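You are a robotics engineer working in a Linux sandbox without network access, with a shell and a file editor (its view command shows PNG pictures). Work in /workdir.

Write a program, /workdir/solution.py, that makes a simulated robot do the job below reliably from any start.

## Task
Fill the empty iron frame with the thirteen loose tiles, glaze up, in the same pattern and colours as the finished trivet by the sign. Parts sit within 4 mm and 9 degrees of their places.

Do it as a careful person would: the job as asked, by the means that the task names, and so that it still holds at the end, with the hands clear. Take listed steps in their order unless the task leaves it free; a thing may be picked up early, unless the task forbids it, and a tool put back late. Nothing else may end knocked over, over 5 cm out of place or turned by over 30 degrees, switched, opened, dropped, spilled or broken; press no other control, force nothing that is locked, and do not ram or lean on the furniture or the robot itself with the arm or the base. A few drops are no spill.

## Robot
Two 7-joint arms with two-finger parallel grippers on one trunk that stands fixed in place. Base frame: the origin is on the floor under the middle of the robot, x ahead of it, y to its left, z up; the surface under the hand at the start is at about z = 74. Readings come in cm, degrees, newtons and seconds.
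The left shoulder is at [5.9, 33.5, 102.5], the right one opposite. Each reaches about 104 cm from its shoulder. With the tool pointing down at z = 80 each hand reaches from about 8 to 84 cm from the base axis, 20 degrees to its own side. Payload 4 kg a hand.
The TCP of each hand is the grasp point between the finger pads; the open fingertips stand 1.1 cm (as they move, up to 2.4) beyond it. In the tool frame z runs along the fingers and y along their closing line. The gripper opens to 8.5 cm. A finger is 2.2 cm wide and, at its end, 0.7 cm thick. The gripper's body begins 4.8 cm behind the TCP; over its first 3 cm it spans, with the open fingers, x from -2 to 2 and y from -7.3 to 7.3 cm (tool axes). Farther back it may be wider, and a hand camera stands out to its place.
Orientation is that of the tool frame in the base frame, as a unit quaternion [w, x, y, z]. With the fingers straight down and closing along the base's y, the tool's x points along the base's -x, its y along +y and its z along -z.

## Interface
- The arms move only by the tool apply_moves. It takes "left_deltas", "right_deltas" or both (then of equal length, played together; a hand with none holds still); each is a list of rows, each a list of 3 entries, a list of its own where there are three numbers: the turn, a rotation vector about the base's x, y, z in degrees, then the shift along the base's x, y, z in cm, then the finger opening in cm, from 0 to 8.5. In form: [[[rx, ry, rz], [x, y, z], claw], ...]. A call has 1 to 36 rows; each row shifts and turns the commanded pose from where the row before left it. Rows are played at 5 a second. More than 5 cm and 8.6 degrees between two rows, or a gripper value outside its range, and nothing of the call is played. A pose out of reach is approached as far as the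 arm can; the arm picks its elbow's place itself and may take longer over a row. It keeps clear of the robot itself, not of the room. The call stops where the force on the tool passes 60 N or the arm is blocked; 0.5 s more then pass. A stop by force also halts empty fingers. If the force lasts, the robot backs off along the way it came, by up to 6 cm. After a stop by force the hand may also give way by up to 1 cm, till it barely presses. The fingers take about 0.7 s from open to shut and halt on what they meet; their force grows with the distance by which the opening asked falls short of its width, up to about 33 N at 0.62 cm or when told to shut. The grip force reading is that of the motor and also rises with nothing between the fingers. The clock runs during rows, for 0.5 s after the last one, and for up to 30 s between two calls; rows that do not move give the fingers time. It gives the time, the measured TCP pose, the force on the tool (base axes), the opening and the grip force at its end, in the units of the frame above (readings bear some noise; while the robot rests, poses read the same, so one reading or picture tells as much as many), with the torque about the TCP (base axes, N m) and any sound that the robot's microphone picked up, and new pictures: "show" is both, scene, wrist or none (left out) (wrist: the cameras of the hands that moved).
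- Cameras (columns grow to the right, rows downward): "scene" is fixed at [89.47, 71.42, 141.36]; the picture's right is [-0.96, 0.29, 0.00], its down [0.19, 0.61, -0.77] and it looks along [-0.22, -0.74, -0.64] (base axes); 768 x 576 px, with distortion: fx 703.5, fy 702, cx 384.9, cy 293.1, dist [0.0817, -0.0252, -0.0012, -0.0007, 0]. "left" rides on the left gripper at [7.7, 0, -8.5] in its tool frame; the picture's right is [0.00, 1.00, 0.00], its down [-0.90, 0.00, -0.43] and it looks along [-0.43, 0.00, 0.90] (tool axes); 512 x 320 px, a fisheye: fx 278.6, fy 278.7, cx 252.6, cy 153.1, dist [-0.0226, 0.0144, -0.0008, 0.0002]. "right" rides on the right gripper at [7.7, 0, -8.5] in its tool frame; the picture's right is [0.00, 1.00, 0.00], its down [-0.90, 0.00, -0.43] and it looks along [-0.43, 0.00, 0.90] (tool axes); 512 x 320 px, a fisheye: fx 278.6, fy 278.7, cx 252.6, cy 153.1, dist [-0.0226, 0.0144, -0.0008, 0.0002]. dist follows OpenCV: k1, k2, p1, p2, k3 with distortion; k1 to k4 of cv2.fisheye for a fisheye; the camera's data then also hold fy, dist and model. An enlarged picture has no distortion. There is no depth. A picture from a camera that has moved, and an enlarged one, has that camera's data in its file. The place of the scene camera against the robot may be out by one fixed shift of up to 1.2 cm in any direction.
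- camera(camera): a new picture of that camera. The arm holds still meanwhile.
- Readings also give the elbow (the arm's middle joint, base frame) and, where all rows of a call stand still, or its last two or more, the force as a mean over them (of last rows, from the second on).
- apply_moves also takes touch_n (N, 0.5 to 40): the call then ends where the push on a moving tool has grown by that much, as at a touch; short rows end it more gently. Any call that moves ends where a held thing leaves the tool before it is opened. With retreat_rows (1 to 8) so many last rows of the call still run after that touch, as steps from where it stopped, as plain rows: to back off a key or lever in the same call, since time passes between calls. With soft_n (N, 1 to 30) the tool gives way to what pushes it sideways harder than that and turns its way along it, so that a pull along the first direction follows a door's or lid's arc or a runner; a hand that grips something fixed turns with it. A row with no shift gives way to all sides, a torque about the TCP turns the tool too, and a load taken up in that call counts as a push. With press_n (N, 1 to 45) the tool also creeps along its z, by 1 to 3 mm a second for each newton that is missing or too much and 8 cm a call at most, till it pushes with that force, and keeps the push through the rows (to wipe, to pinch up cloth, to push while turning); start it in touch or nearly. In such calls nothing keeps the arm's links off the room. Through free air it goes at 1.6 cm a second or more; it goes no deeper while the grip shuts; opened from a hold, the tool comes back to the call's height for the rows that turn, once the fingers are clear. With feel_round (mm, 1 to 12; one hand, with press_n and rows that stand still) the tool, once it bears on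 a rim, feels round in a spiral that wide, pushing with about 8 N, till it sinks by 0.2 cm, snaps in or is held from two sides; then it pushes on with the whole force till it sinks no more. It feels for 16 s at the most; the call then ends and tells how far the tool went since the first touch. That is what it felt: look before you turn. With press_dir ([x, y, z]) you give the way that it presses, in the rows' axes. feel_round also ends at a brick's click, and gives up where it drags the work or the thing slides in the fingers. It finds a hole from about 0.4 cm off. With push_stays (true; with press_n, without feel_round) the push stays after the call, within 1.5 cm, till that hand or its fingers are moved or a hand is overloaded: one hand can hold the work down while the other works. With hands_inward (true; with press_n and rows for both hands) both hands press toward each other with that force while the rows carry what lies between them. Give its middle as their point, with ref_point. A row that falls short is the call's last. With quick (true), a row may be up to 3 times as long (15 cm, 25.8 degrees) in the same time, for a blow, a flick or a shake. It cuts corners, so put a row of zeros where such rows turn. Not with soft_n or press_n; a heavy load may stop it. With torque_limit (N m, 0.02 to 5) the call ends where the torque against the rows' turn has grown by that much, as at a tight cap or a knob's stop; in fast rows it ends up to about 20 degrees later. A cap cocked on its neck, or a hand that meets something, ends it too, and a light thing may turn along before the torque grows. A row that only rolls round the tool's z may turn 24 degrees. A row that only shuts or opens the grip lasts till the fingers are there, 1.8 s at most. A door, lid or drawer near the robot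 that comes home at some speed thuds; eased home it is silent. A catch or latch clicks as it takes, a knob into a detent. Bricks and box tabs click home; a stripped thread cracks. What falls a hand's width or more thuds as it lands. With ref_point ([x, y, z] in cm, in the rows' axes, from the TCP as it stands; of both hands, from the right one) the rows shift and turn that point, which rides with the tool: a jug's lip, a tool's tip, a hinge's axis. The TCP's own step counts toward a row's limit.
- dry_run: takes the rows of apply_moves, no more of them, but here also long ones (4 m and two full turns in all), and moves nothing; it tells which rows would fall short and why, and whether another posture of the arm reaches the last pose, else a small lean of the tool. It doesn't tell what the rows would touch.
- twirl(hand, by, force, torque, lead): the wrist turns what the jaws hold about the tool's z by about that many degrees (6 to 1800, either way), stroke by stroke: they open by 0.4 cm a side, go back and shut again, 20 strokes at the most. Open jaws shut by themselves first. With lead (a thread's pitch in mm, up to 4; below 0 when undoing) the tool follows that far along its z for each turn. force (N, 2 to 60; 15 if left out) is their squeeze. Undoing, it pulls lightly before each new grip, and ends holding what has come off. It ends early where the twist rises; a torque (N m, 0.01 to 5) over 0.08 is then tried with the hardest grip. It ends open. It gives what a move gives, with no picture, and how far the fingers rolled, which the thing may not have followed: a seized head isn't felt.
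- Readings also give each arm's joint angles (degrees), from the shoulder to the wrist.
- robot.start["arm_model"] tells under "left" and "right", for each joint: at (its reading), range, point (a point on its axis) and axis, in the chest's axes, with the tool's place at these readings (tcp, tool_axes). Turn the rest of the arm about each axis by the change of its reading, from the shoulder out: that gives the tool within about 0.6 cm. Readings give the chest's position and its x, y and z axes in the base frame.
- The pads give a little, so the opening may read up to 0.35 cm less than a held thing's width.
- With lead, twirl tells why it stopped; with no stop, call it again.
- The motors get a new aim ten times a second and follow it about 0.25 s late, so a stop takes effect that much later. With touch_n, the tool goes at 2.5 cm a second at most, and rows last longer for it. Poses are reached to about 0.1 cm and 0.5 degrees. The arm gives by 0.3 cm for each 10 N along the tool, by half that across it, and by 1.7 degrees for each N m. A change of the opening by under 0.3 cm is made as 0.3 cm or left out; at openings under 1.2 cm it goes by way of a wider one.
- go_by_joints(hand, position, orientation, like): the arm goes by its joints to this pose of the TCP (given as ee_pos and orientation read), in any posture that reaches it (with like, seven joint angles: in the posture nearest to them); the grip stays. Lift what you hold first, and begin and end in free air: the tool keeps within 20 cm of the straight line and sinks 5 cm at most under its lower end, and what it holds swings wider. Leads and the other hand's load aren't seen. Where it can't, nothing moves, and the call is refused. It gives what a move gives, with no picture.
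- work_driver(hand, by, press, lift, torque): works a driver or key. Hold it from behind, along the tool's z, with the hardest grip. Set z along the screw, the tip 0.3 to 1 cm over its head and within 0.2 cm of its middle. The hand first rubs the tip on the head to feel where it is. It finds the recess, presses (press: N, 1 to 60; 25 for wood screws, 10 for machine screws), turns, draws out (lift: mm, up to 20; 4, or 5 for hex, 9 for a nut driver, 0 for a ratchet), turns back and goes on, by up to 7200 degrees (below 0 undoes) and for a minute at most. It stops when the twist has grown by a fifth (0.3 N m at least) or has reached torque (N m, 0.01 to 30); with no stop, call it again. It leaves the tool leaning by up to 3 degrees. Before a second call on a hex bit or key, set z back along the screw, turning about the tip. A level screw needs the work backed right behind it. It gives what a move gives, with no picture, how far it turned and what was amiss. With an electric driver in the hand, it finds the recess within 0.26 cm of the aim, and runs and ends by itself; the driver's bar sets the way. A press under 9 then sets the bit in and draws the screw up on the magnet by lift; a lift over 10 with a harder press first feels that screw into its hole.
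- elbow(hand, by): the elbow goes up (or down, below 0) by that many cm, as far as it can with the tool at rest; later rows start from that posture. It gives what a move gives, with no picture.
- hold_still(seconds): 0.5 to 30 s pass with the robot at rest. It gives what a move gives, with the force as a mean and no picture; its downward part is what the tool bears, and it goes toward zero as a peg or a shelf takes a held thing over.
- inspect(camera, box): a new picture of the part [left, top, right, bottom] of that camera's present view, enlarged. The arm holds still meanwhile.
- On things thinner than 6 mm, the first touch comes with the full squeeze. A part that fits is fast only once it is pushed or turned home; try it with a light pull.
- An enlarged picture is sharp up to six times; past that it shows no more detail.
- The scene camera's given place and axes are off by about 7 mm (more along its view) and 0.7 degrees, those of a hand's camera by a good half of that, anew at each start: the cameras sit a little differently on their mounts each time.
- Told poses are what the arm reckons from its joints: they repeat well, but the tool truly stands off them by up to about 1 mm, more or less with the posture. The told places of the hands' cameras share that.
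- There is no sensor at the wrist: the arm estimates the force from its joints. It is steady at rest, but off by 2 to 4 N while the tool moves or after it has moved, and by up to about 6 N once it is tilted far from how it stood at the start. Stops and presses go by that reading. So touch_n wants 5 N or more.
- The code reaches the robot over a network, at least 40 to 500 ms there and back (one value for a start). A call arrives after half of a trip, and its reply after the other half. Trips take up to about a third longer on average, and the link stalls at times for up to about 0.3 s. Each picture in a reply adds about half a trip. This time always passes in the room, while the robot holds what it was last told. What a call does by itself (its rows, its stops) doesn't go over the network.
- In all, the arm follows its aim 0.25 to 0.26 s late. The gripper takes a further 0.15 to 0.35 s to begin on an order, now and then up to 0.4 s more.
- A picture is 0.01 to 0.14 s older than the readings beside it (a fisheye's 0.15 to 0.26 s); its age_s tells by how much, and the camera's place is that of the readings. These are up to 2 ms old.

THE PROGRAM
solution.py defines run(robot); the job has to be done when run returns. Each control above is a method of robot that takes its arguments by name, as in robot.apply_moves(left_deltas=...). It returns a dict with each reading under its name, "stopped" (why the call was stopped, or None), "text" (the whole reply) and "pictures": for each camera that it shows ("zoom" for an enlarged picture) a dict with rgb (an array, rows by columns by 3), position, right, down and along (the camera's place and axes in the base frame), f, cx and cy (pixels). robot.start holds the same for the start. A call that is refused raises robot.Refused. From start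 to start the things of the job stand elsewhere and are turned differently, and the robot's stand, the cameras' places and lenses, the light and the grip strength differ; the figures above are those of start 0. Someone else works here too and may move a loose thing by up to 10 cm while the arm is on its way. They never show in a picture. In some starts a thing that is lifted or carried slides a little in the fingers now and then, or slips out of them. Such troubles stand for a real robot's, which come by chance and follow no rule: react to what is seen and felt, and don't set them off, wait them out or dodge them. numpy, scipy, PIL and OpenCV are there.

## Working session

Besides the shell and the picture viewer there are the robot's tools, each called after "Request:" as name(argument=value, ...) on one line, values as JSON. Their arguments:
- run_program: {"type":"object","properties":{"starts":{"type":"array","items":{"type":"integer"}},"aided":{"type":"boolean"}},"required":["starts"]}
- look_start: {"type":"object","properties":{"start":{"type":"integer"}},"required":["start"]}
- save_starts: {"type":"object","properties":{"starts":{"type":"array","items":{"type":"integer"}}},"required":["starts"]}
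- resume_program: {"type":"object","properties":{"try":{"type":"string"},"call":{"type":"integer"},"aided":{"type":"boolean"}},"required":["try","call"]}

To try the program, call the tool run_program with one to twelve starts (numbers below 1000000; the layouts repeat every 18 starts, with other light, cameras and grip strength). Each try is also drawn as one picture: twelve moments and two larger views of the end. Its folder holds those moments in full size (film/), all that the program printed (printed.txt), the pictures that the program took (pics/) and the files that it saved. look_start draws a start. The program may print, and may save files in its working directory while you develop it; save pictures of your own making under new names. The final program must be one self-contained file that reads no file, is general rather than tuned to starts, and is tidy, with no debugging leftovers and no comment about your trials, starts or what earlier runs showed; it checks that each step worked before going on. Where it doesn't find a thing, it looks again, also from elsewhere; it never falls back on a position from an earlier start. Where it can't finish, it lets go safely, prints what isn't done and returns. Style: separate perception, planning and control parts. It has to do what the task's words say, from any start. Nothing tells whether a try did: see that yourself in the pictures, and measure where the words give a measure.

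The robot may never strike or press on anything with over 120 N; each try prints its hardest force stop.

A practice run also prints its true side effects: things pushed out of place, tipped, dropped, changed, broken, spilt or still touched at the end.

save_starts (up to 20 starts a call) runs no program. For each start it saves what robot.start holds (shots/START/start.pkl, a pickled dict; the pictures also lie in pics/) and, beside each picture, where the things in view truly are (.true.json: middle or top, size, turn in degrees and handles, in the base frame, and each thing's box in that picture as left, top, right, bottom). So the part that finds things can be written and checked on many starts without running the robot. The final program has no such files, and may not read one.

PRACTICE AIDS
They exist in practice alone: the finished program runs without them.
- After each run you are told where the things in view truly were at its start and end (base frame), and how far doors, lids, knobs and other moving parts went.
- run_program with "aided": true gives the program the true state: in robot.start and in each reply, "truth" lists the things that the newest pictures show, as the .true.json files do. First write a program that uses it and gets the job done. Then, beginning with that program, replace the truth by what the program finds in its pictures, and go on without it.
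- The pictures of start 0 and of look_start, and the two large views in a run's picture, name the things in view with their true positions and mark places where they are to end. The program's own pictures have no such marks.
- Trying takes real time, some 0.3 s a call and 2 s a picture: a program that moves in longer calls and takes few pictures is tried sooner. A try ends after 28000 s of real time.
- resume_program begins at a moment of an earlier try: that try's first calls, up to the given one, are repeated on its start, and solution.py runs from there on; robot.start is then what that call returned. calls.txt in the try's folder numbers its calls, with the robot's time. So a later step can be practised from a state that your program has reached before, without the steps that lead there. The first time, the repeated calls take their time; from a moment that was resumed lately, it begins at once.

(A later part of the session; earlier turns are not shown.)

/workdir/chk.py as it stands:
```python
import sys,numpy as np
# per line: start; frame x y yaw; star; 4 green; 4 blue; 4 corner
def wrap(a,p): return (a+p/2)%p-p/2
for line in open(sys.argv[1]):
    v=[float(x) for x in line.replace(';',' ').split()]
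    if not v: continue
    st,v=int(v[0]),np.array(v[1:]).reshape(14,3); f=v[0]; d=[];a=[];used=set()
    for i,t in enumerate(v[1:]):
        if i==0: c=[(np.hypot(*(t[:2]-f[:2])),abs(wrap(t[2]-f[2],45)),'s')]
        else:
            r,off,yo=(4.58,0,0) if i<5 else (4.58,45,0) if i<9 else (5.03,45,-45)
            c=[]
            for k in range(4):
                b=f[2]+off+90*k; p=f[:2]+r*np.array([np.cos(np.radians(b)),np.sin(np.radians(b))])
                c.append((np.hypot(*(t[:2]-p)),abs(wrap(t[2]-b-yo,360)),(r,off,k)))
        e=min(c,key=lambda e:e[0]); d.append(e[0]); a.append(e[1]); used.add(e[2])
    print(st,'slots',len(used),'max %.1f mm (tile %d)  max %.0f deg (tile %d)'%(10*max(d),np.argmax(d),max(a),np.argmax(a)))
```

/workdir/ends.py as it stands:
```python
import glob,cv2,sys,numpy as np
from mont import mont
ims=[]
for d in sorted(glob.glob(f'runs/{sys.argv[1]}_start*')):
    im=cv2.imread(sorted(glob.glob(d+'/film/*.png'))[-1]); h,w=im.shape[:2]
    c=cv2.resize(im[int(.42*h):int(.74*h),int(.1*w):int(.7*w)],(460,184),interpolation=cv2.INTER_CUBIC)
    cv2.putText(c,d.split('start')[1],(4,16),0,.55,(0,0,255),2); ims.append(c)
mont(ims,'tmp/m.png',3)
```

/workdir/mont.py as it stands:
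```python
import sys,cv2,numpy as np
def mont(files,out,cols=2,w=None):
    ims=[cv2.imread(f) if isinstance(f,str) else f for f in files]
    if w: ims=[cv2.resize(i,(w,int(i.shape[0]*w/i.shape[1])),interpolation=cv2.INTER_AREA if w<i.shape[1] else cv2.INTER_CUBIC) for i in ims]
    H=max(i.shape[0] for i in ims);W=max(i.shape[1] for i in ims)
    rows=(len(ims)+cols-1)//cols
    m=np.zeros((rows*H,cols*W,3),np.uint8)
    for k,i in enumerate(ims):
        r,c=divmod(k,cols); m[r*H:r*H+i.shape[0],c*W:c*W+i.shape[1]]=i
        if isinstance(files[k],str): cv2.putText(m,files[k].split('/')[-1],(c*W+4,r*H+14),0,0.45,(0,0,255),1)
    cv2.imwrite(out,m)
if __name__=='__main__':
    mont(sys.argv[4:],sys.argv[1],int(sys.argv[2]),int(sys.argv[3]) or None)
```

View /workdir/tmp/m.png

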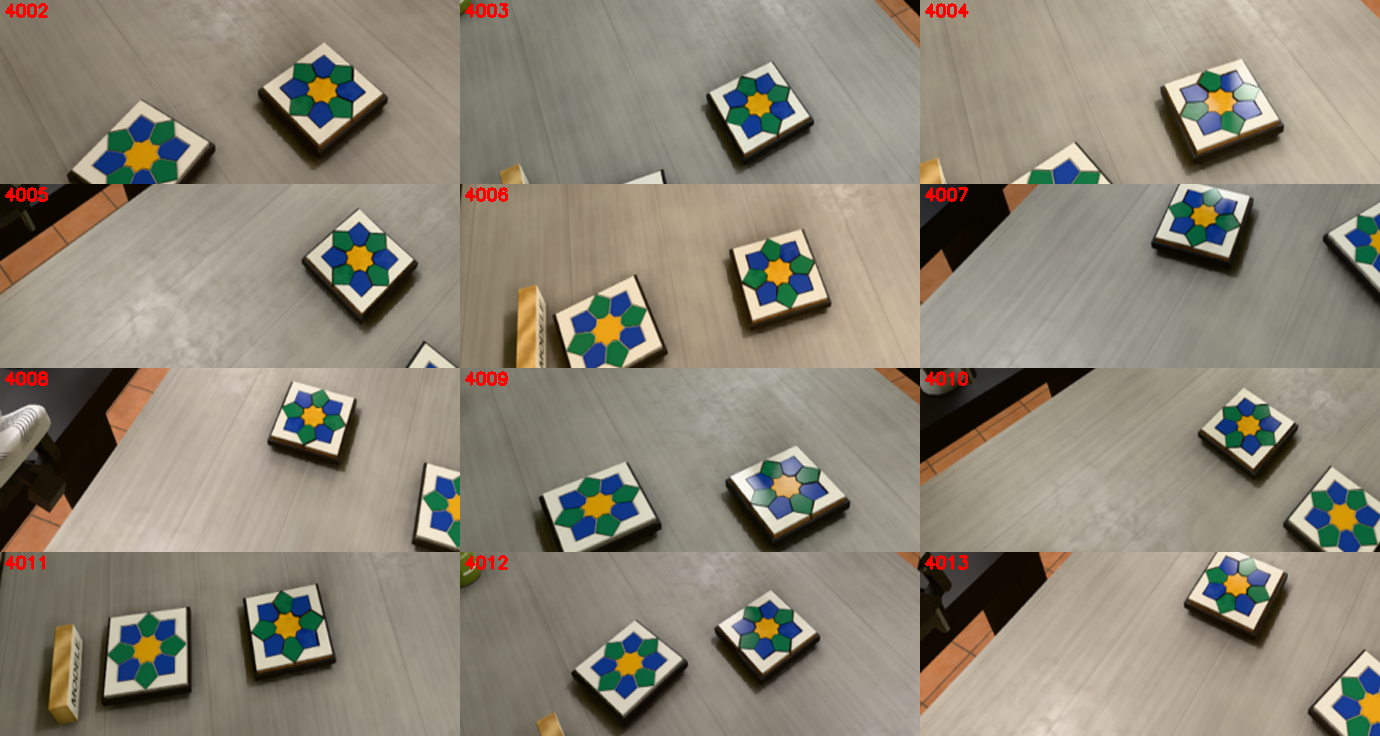

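```bash
cd /workdir && ls runs/027_start4012 runs/027_start4012/pics | head -20; ls runs/027_start4012/pics | wc -l; cat t69.py; grep -n -i "stopp\|left the tool" runs/027_start4012/calls.txt | head; head -c 1500 runs/027_start4012/calls.txt; grep -n -i -E "trial|start [0-9]|earlier run|debug|truth|open\(|pickle|imwrite|np\.load|np\.save" solution.py
```

```text
runs/027_start4012:
calls.txt
film
film.png
pics
printed.txt
solution.py

runs/027_start4012/pics:
000_left.json
000_left.png
000_right.json
000_right.png
000_scene.json
000_scene.png
005_zoom.json
005_zoom.png
008_zoom.json
008_zoom.png
010_zoom.json
236
import glob,json,cv2,numpy as np,sys
run=sys.argv[1]; lo,hi=int(sys.argv[2]),int(sys.argv[3])
F=sorted(glob.glob(f'/workdir/runs/{run}/pics/*zoom*.png'),key=lambda f:int(f.split('/')[-1].split('_')[0]))
ims=[]
for f in F:
    j=json.load(open(f[:-4]+'.json')); n=f.split('/')[-1].split('_')[0]
    if abs(j['position'][2]-97.3)<.5 and 340<j['f']<400 and lo<=int(n)<=hi:
        im=cv2.imread(f); h,w=im.shape[:2]; c=cv2.resize(im[h//2-215:h//2+195,w//2-205:w//2+205],(280,280),interpolation=cv2.INTER_AREA)
        cv2.putText(c,n,(4,16),0,.6,(0,0,255),2); ims.append(c)
print(len(ims)); ims=ims[:25]
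while len(ims)%5: ims.append(np.zeros_like(ims[0]))
cv2.imwrite('/workdir/tmp/m.png',np.vstack([np.hstack(ims[k:k+5]) for k in range(0,len(ims),5)]))
1 5.7 s apply_moves
2 11.6 s apply_moves
3 11.7 s inspect
4 16.8 s apply_moves
5 17.0 s inspect
6 21.0 s apply_moves
7 21.1 s inspect
8 24.9 s apply_moves
9 25.1 s inspect
10 29.1 s apply_moves
11 29.2 s inspect
12 33.2 s apply_moves
13 36.4 s apply_moves
14 37.9 s apply_moves
15 41.1 s apply_moves
16 43.3 s apply_moves
17 43.4 s inspect
18 48.9 s apply_moves
19 49.1 s inspect
20 52.9 s apply_moves
21 53.0 s inspect
22 57.0 s apply_moves
23 57.1 s inspect
24 61.1 s apply_moves
25 61.2 s inspect
26 65.2 s apply_moves
27 68.3 s apply_moves
28 69.7 s apply_moves
29 72.2 s apply_moves
30 72.3 s inspect
31 78.4 s apply_moves
32 78.6 s inspect
33 82.6 s apply_moves
34 82.8 s inspect
35 88.3 s apply_moves
36 90.6 s apply_moves
37 90.7 s inspect
38 97.5 s apply_moves
39 97.6 s inspect
40 103.9 s apply_moves
41 104.1 s inspect
42 107.3 s apply_moves
43 107.4 s inspect
44 109.4 s apply_moves
45 111.5 s apply_moves
46 113.6 s apply_moves
47 115.5 s apply_moves
48 118.5 s apply_moves
49 118.7 s inspect
50 119.0 s inspect
51 120.8 s apply_moves
52 122.3 s apply_moves
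53 124.5 s apply_moves
54 125.9 s apply_moves
55 127.6 s apply_moves
56 127.8 s inspect
57 132.1 s apply_moves
58 135.4 s apply_moves
59 135.5 s inspect
60 139.5 s apply_moves
61 139.6 s inspect
62 141.5 s apply_moves
63 143.5 s apply_moves
64 145.6 s apply_moves
65 147.5 s apply_moves
66 150.5 s apply_moves
67 150.7 s inspect
68 150.9 s inspect
69 152.9 s apply_moves
70 154.4 s apply_moves
71 156.5 s apply_moves
72 158.4 s a
```

View /workdir/runs/027_start4012/film.png

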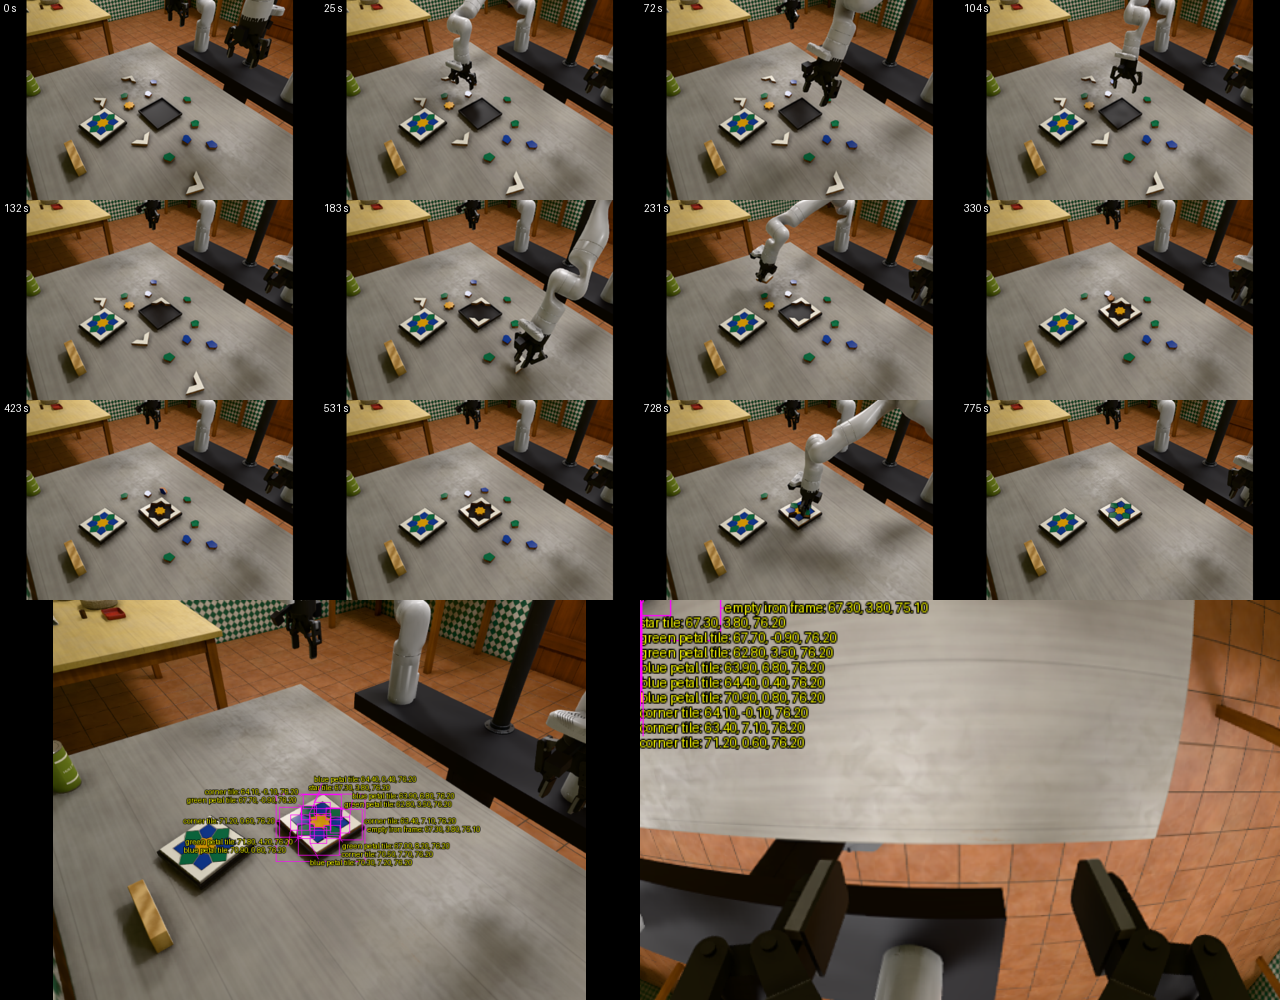

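Request:
run_program(starts=[4014,4015,4016,4017,4018,4019], aided=false)

```text
start 4014: the program ran to its end; ended at 551 s after 287 calls; force stops 0; side effects: none; picture: runs/028_start4014/film.png
truly, at the start (base frame, cm): empty iron frame middle [68.0, 5.0, 75.1], turned -90.0 degrees; star tile middle [79.1, -8.4, 74.8], turned 47.0 degrees; green petal tile middle [58.4, 21.1, 74.8], turned 13.0 degrees; green petal tile middle [70.1, -18.9, 74.8], turned 39.0 degrees; green petal tile middle [81.1, 24.0, 74.8], turned -173.0 degrees; green petal tile middle [50.4, -7.0, 74.8], turned 116.0 degrees; blue petal tile middle [67.4, -10.0, 74.8], turned 96.0 degrees; blue petal tile middle [69.4, 31.8, 74.8], turned -33.0 degrees; blue petal tile middle [59.1, -18.2, 74.8], turned 103.0 degrees; blue petal tile middle [67.0, 19.5, 74.8], turned 57.0 degrees; corner tile middle [58.9, 34.1, 74.8], turned 71.0 degrees; corner tile middle [65.2, -30.9, 74.8], turned -148.0 degrees; corner tile middle [84.7, 14.7, 74.8], turned 20.0 degrees; corner tile middle [79.9, -26.6, 74.8], turned 101.0 degrees
truly, at the end (base frame, cm): empty iron frame middle [68.0, 5.0, 75.1], turned -90.0 degrees; star tile middle [68.0, 5.0, 76.2], turned 45.0 degrees; green petal tile middle [72.5, 5.0, 76.2], turned 1.0 degrees; green petal tile middle [67.9, 0.4, 76.2], turned -90.0 degrees; green petal tile middle [63.3, 5.0, 76.2], turned 180.0 degrees; green petal tile middle [68.0, 9.4, 76.2], turned 89.0 degrees; blue petal tile middle [64.7, 8.1, 76.2], turned 135.0 degrees; blue petal tile middle [71.2, 1.8, 76.2], turned -46.0 degrees; blue petal tile middle [64.8, 1.8, 76.2], turned -135.0 degrees; blue petal tile middle [71.2, 8.2, 76.2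], turned 44.0 degrees; corner tile middle [64.5, 8.5, 76.2], turned 90.0 degrees; corner tile middle [71.5, 1.5, 76.2], turned -90.0 degrees; corner tile middle [71.5, 8.5, 76.2], turned 0.0 degrees; corner tile middle [64.5, 1.5, 76.2], turned -180.0 degrees
Setback: the white corner does not lie as it did.
Done: all thirteen tiles are in place.

start 4015: the program ran to its end; ended at 616 s after 327 calls; force stops 0; side effects: none; picture: runs/028_start4015/film.png
truly, at the start (base frame, cm): empty iron frame middle [64.3, 5.0, 75.1], turned -77.0 degrees; star tile middle [87.0, -3.0, 74.8], turned 78.0 degrees; green petal tile middle [59.6, 22.1, 74.8], turned 24.0 degrees; green petal tile middle [69.6, -21.9, 74.8], turned -9.0 degrees; green petal tile middle [76.0, 30.3, 74.8], turned -148.0 degrees; green petal tile middle [61.9, -11.5, 74.8], turned 86.0 degrees; blue petal tile middle [68.6, -10.6, 74.8], turned 52.0 degrees; blue petal tile middle [67.0, 32.6, 74.8], turned -61.0 degrees; blue petal tile middle [53.2, -15.4, 74.8], turned 95.0 degrees; blue petal tile middle [69.1, 21.9, 74.8], turned 76.0 degrees; corner tile middle [57.1, 34.7, 74.8], turned 117.0 degrees; corner tile middle [56.5, -28.5, 74.8], turned 175.0 degrees; corner tile middle [79.1, 11.6, 74.8], turned 2.0 degrees; corner tile middle [83.6, -19.5, 74.8], turned 103.0 degrees
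truly, at the end (base frame, cm): empty iron frame middle [64.3, 5.0, 75.1], turned -77.0 degrees; star tile middle [64.3, 5.0, 76.2], turned 102.0 degrees; green petal tile middle [68.8, 6.1, 76.2], turned 13.0 degrees; green petal tile middle [65.3, 0.6, 76.2], turned -79.0 degrees; green petal tile middle [63.3, 9.6, 76.2], turned 102.0 degrees; green petal tile middle [59.7, 4.0, 76.2], turned -167.0 degrees; blue petal tile middle [68.1, 2.6, 76.2], turned -33.0 degrees; blue petal tile middle [66.8, 9.0, 76.2], turned 59.0 degrees; blue petal tile middle [61.7, 1.1, 76.2], turned -124.0 degrees; blue petal tile middle [60.4, 7.4, 76.2], turned 147.0 degrees; corner tile middle [67.0, 9.4, 76.2], turned 12.0 degrees; corner tile middle [61.5, 0.8, 76.2], turned -167.0 degrees; corner tile middle [68.5, 2.3, 76.2], turned -77.0 degrees; corner tile middle [60.0, 7.7, 76.2], turned 102.0 degrees
Setback: the blue petal does not lie as it did.
Setback: the right arm was stopped: stopped in row 5 (right hand): the held thing left the tool; the commanded pose is now the measured one.
Done: all thirteen tiles are in place.

start 4016: the program ran to its end; ended at 611 s after 309 calls; force stops 0; side effects: none; picture: runs/028_start4016/film.png
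truly, at the start (base frame, cm): empty iron frame middle [67.1, 3.7, 75.1], turned -94.0 degrees; star tile middle [77.3, -11.1, 74.8], turned 48.0 degrees; green petal tile middle [53.1, 16.2, 74.8], turned 6.0 degrees; green petal tile middle [67.6, -18.1, 74.8], turned 43.0 degrees; green petal tile middle [78.5, 23.9, 74.8], turned 159.0 degrees; green petal tile middle [53.9, -8.6, 74.8], turned 132.0 degrees; blue petal tile middle [64.5, -9.9, 74.8], turned 69.0 degrees; blue petal tile middle [63.5, 29.3, 74.8], turned -44.0 degrees; blue petal tile middle [50.2, -17.1, 74.8], turned 122.0 degrees; blue petal tile middle [68.9, 21.0, 74.8], turned 23.0 degrees; corner tile middle [62.1, 38.8, 74.8], turned 76.0 degrees; corner tile middle [69.6, -31.6, 74.8], turned -154.0 degrees; corner tile middle [80.1, 15.3, 74.8], turned 12.0 degrees; corner tile middle [77.4, -20.5, 74.8], turned 97.0 degrees
truly, at the end (base frame, cm): empty iron frame middle [67.1, 3.7, 75.1], turned -94.0 degrees; star tile middle [67.2, 3.7, 76.2], turned -4.0 degrees; green petal tile middle [71.7, 3.3, 76.2], turned -5.0 degrees; green petal tile middle [66.9, -0.8, 76.2], turned -93.0 degrees; green petal tile middle [67.5, 8.3, 76.2], turned 89.0 degrees; green petal tile middle [62.6, 3.9, 76.2], turned 177.0 degrees; blue petal tile middle [64.1, 7.1, 76.2], turned 131.0 degrees; blue petal tile middle [70.1, 0.2, 76.2], turned -47.0 degrees; blue petal tile middle [63.7, 0.7, 76.2], turned -139.0 degrees; blue petal tile middle [70.5, 6.8, 76.2], turned 42.0 degrees; corner tile middle [63.8, 7.5, 76.2], turned 87.0 degrees; corner tile middle [70.5, 0.0, 76.2], turned -93.0 degrees; corner tile middle [70.9, 7.0, 76.2], turned -3.0 degrees; corner tile middle [63.4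, 0.4, 76.2], turned 176.0 degrees
Setback: the yellow star does not lie as it did.
Setback: the fingers did not get hold of the yellow star.
Done: all thirteen tiles are in place.

start 4017: the program ran to its end; ended at 500 s after 290 calls; force stops 0; side effects: none; picture: runs/028_start4017/film.png
truly, at the start (base frame, cm): empty iron frame middle [65.2, 3.6, 75.1], turned -92.0 degrees; star tile middle [81.6, 2.6, 74.8], turned 18.0 degrees; green petal tile middle [58.2, 23.1, 74.8], turned 7.0 degrees; green petal tile middle [67.8, -19.3, 74.8], turned 15.0 degrees; green petal tile middle [76.9, 25.7, 74.8], turned 172.0 degrees; green petal tile middle [50.3, -1.0, 74.8], turned 89.0 degrees; blue petal tile middle [67.4, -11.3, 74.8], turned 90.0 degrees; blue petal tile middle [71.1, 33.2, 74.8], turned -63.0 degrees; blue petal tile middle [51.9, -15.0, 74.8], turned 75.0 degrees; blue petal tile middle [66.6, 16.9, 74.8], turned 54.0 degrees; corner tile middle [57.6, 33.2, 74.8], turned 60.0 degrees; corner tile middle [57.2, -27.4, 74.8], turned -178.0 degrees; corner tile middle [85.0, 15.4, 74.8], turned 49.0 degrees; corner tile middle [77.8, -18.6, 74.8], turned 87.0 degrees
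truly, at the end (base frame, cm): empty iron frame middle [65.2, 3.6, 75.1], turned -92.0 degrees; star tile middle [65.1, 3.7, 76.2], turned -3.0 degrees; green petal tile middle [69.7, 3.5, 76.2], turned -6.0 degrees; green petal tile middle [65.0, -1.0, 76.2], turned -92.0 degrees; green petal tile middle [60.6, 3.8, 76.2], turned 179.0 degrees; green petal tile middle [65.2, 8.3, 76.2], turned 87.0 degrees; blue petal tile middle [61.7, 0.7, 76.2], turned -136.0 degrees; blue petal tile middle [68.2, 0.2, 76.2], turned -46.0 degrees; blue petal tile middle [62.0, 7.0, 76.2], turned 133.0 degrees; blue petal tile middle [68.5, 6.7, 76.2], turned 41.0 degrees; corner tile middle [68.8, 7.0, 76.2], turned -2.0 degrees; corner tile middle [61.5, 0.3, 76.2], turned 177.0 degrees; corner tile middle [68.6, -0.1, 76.2], turned -92.0 degrees; corner tile middle [61.7, 7.4, 76.2], turned 87.0 degrees
Done: all thirteen tiles are in place.

start 4018: the program ran to its end; ended at 463 s after 281 calls; force stops 0; side effects: none; picture: runs/028_start4018/film.png
truly, at the start (base frame, cm): empty iron frame middle [64.0, 5.3, 75.1], turned -92.0 degrees; star tile middle [79.9, -13.4, 74.8], turned 44.0 degrees; green petal tile middle [53.8, 19.5, 74.8], turned 50.0 degrees; green petal tile middle [66.1, -16.4, 74.8], turned -13.0 degrees; green petal tile middle [77.5, 29.1, 74.8], turned -171.0 degrees; green petal tile middle [53.6, -9.5, 74.8], turned 141.0 degrees; blue petal tile middle [72.5, -8.0, 74.8], turned 99.0 degrees; blue petal tile middle [64.9, 27.8, 74.8], turned -23.0 degrees; blue petal tile middle [51.1, -16.8, 74.8], turned 93.0 degrees; blue petal tile middle [64.1, 20.2, 74.8], turned 79.0 degrees; corner tile middle [59.6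, 39.6, 74.8], turned 56.0 degrees; corner tile middle [61.0, -28.0, 74.8], turned -146.0 degrees; corner tile middle [81.1, 17.7, 74.8], turned 23.0 degrees; corner tile middle [90.4, -14.9, 74.8], turned 150.0 degrees
truly, at the end (base frame, cm): empty iron frame middle [64.0, 5.3, 75.1], turned -92.0 degrees; star tile middle [64.0, 5.3, 76.2], turned 44.0 degrees; green petal tile middle [68.6, 5.1, 76.2], turned 0.0 degrees; green petal tile middle [63.8, 0.9, 76.2], turned -94.0 degrees; green petal tile middle [59.4, 5.5, 76.2], turned 177.0 degrees; green petal tile middle [64.2, 9.8, 76.2], turned 89.0 degrees; blue petal tile middle [67.3, 8.4, 76.2], turned 44.0 degrees; blue petal tile middle [67.2, 2.0, 76.2], turned -47.0 degrees; blue petal tile middle [60.7, 2.2, 76.2], turned -136.0 degrees; blue petal tile middle [60.9, 8.6, 76.2], turned 135.0 degrees; corner tile middle [60.6, 9.0, 76.2], turned 88.0 degrees; corner tile middle [60.4, 1.9, 76.2], turned 178.0 degrees; corner tile middle [67.7, 8.7, 76.2], turned -1.0 degrees; corner tile middle [67.4, 1.5, 76.2], turned -92.0 degrees
Done: all thirteen tiles are in place.

start 4019: the program ran to its end; ended at 497 s after 295 calls; force stops 0; side effects: none; picture: runs/028_start4019/film.png
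truly, at the start (base frame, cm): empty iron frame middle [68.8, 4.6, 75.1], turned -92.0 degrees; star tile middle [81.8, -11.0, 74.8], turned 45.0 degrees; green petal tile middle [58.7, 19.9, 74.8], turned 33.0 degrees; green petal tile middle [74.0, -16.6, 74.8], turned -1.0 degrees; green petal tile middle [78.5, 31.7, 74.8], turned -177.0 degrees; green petal tile middle [55.9, -10.3, 74.8], turned 79.0 degrees; blue petal tile middle [64.3, -8.6, 74.8], turned 54.0 degrees; blue petal tile middle [64.3, 28.1, 74.8], turned -23.0 degrees; blue petal tile middle [63.8, -18.3, 74.8], turned 86.0 degrees; blue petal tile middle [66.7, 16.8, 74.8], turned 76.0 degrees; corner tile middle [55.3, 33.4, 74.8], turned 70.0 degrees; corner tile middle [61.3, -25.9, 74.8], turned 180.0 degrees; corner tile middle [77.8, 19.9, 74.8], turned 42.0 degrees; corner tile middle [74.8, -26.7, 74.8], turned 93.0 degrees
truly, at the end (base frame, cm): empty iron frame middle [68.8, 4.6, 75.1], turned -92.0 degrees; star tile middle [68.8, 4.6, 76.2], turned 42.0 degrees; green petal tile middle [68.5, 0.1, 76.2], turned -93.0 degrees; green petal tile middle [73.5, 4.4, 76.2], turned -3.0 degrees; green petal tile middle [64.2, 4.9, 76.2], turned 177.0 degrees; green petal tile middle [69.1, 9.2, 76.2], turned 88.0 degrees; blue petal tile middle [72.1, 7.6, 76.2], turned 42.0 degrees; blue petal tile middle [72.0, 1.2, 76.2], turned -50.0 degrees; blue petal tile middle [65.4, 1.6, 76.2], turned -139.0 degrees; blue petal tile middle [65.8, 8.0, 76.2], turned 134.0 degrees; corner tile middle [65.5, 8.3, 76.2], turned 87.0 degrees; corner tile middle [72.3, 0.9, 76.2], turned -93.0 degrees; corner tile middle [72.5, 8.1, 76.2], turned -2.0 degrees; corner tile middle [65.2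, 1.2, 76.2], turned 178.0 degrees
Setback: the left arm was stopped: stopped in row 6 (left hand): the held thing left the tool; the commanded pose is now the measured one.
Done: all thirteen tiles are in place.
```

```bash
cd /workdir && cat > tmp/end28.txt <<'EOF'
4014 68.0 5.0 -90; 68.0 5.0 45; 72.5 5.0 1; 67.9 0.4 -90; 63.3 5.0 180; 68.0 9.4 89; 64.7 8.1 135; 71.2 1.8 -46; 64.8 1.8 -135; 71.2 8.2 44; 64.5 8.5 90; 71.5 1.5 -90; 71.5 8.5 0; 64.5 1.5 -180
4015 64.3 5.0 -77; 64.3 5.0 102; 68.8 6.1 13; 65.3 0.6 -79; 63.3 9.6 102; 59.7 4.0 -167; 68.1 2.6 -33; 66.8 9.0 59; 61.7 1.1 -124; 60.4 7.4 147; 67.0 9.4 12; 61.5 0.8 -167; 68.5 2.3 -77; 60.0 7.7 102
4016 67.1 3.7 -94; 67.2 3.7 -4; 71.7 3.3 -5; 66.9 -0.8 -93; 67.5 8.3 89; 62.6 3.9 177; 64.1 7.1 131; 70.1 0.2 -47; 63.7 0.7 -139; 70.5 6.8 42; 63.8 7.5 87; 70.5 0.0 -93; 70.9 7.0 -3; 63.4 0.4 176
4017 65.2 3.6 -92; 65.1 3.7 -3; 69.7 3.5 -6; 65.0 -1.0 -92; 60.6 3.8 179; 65.2 8.3 87; 61.7 0.7 -136; 68.2 0.2 -46; 62.0 7.0 133; 68.5 6.7 41; 68.8 7.0 -2; 61.5 0.3 177; 68.6 -0.1 -92; 61.7 7.4 87
4018 64.0 5.3 -92; 64.0 5.3 44; 68.6 5.1 0; 63.8 0.9 -94; 59.4 5.5 177; 64.2 9.8 89; 67.3 8.4 44; 67.2 2.0 -47; 60.7 2.2 -136; 60.9 8.6 135; 60.6 9.0 88; 60.4 1.9 178; 67.7 8.7 -1; 67.4 1.5 -92
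4019 68.8 4.6 -92; 68.8 4.6 42; 68.5 0.1 -93; 73.5 4.4 -3; 64.2 4.9 177; 69.1 9.2 88; 72.1 7.6 42; 72.0 1.2 -50; 65.4 1.6 -139; 65.8 8.0 134; 65.5 8.3 87; 72.3 0.9 -93; 72.5 8.1 -2; 65.2 1.2 178
EOF
python3 chk.py tmp/end28.txt; python3 ends.py 028; cmp solution.py runs/028_start4019/solution.py && cmp solution.py runs/027_start4002/solution.py && echo same; cat runs/02[78]_*/printed.txt | sed 's/row [0-9]*//; s/left hand\|right hand//; s/the \(left\|right\) arm/arm/' | sort | uniq -c; grep -l -E "left the tool|slipped" runs/02[78]_*/printed.txt | wc -l; tail -30 solution.py
```

```text
4014 slots 13 max 1.8 mm (tile 4)  max 1 deg (tile 1)
4015 slots 13 max 1.7 mm (tile 7)  max 2 deg (tile 2)
4016 slots 13 max 1.4 mm (tile 10)  max 3 deg (tile 3)
4017 slots 13 max 2.7 mm (tile 5)  max 4 deg (tile 1)
4018 slots 13 max 1.8 mm (tile 2)  max 2 deg (tile 1)
4019 slots 13 max 1.6 mm (tile 1)  max 3 deg (tile 6)
same
     18 Done: all thirteen tiles are in place.
      6 Setback: arm was stopped: stopped in  (): the held thing left the tool; the commanded pose is now the measured one.
      4 Setback: the blue petal does not lie as it did.
      1 Setback: the fingers did not get hold of the yellow star.
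      1 Setback: the green petal slipped out of the fingers.
      1 Setback: the white corner does not lie as it did.
      2 Setback: the yellow star does not lie as it did.
6
                break
            astray = self.scene.is_astray(move.tile)
            self.carry_out(move)
            if astray:
                break
        return True

    def work(self):
        for _ in range(MAX_ROUNDS):
            with surviving_setbacks():
                self.free_hand()
                if not self.work_round():
                    break
        for step in (self.free_hand, self.park):
            with surviving_setbacks():
                step()
        self.report()

    def report(self):
        missing = [f"{slot.colour} {slot.shape.name}" for slot in self.scene.slots if slot.askew or not slot.filled]
        if not self.scene.slots:
            print("Not done: no tile is in place.")
        elif missing:
            print(f"Not done. Not in place: {', '.join(missing)}.")
        else:
            print("Done: all thirteen tiles are in place.")


def run(robot):
    Job(robot).work()
```

View /workdir/tmp/m.png

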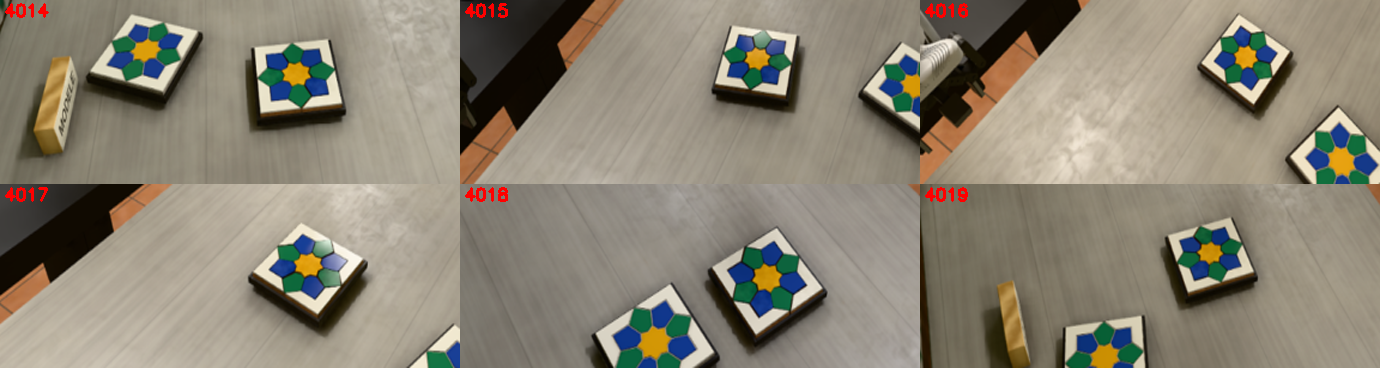

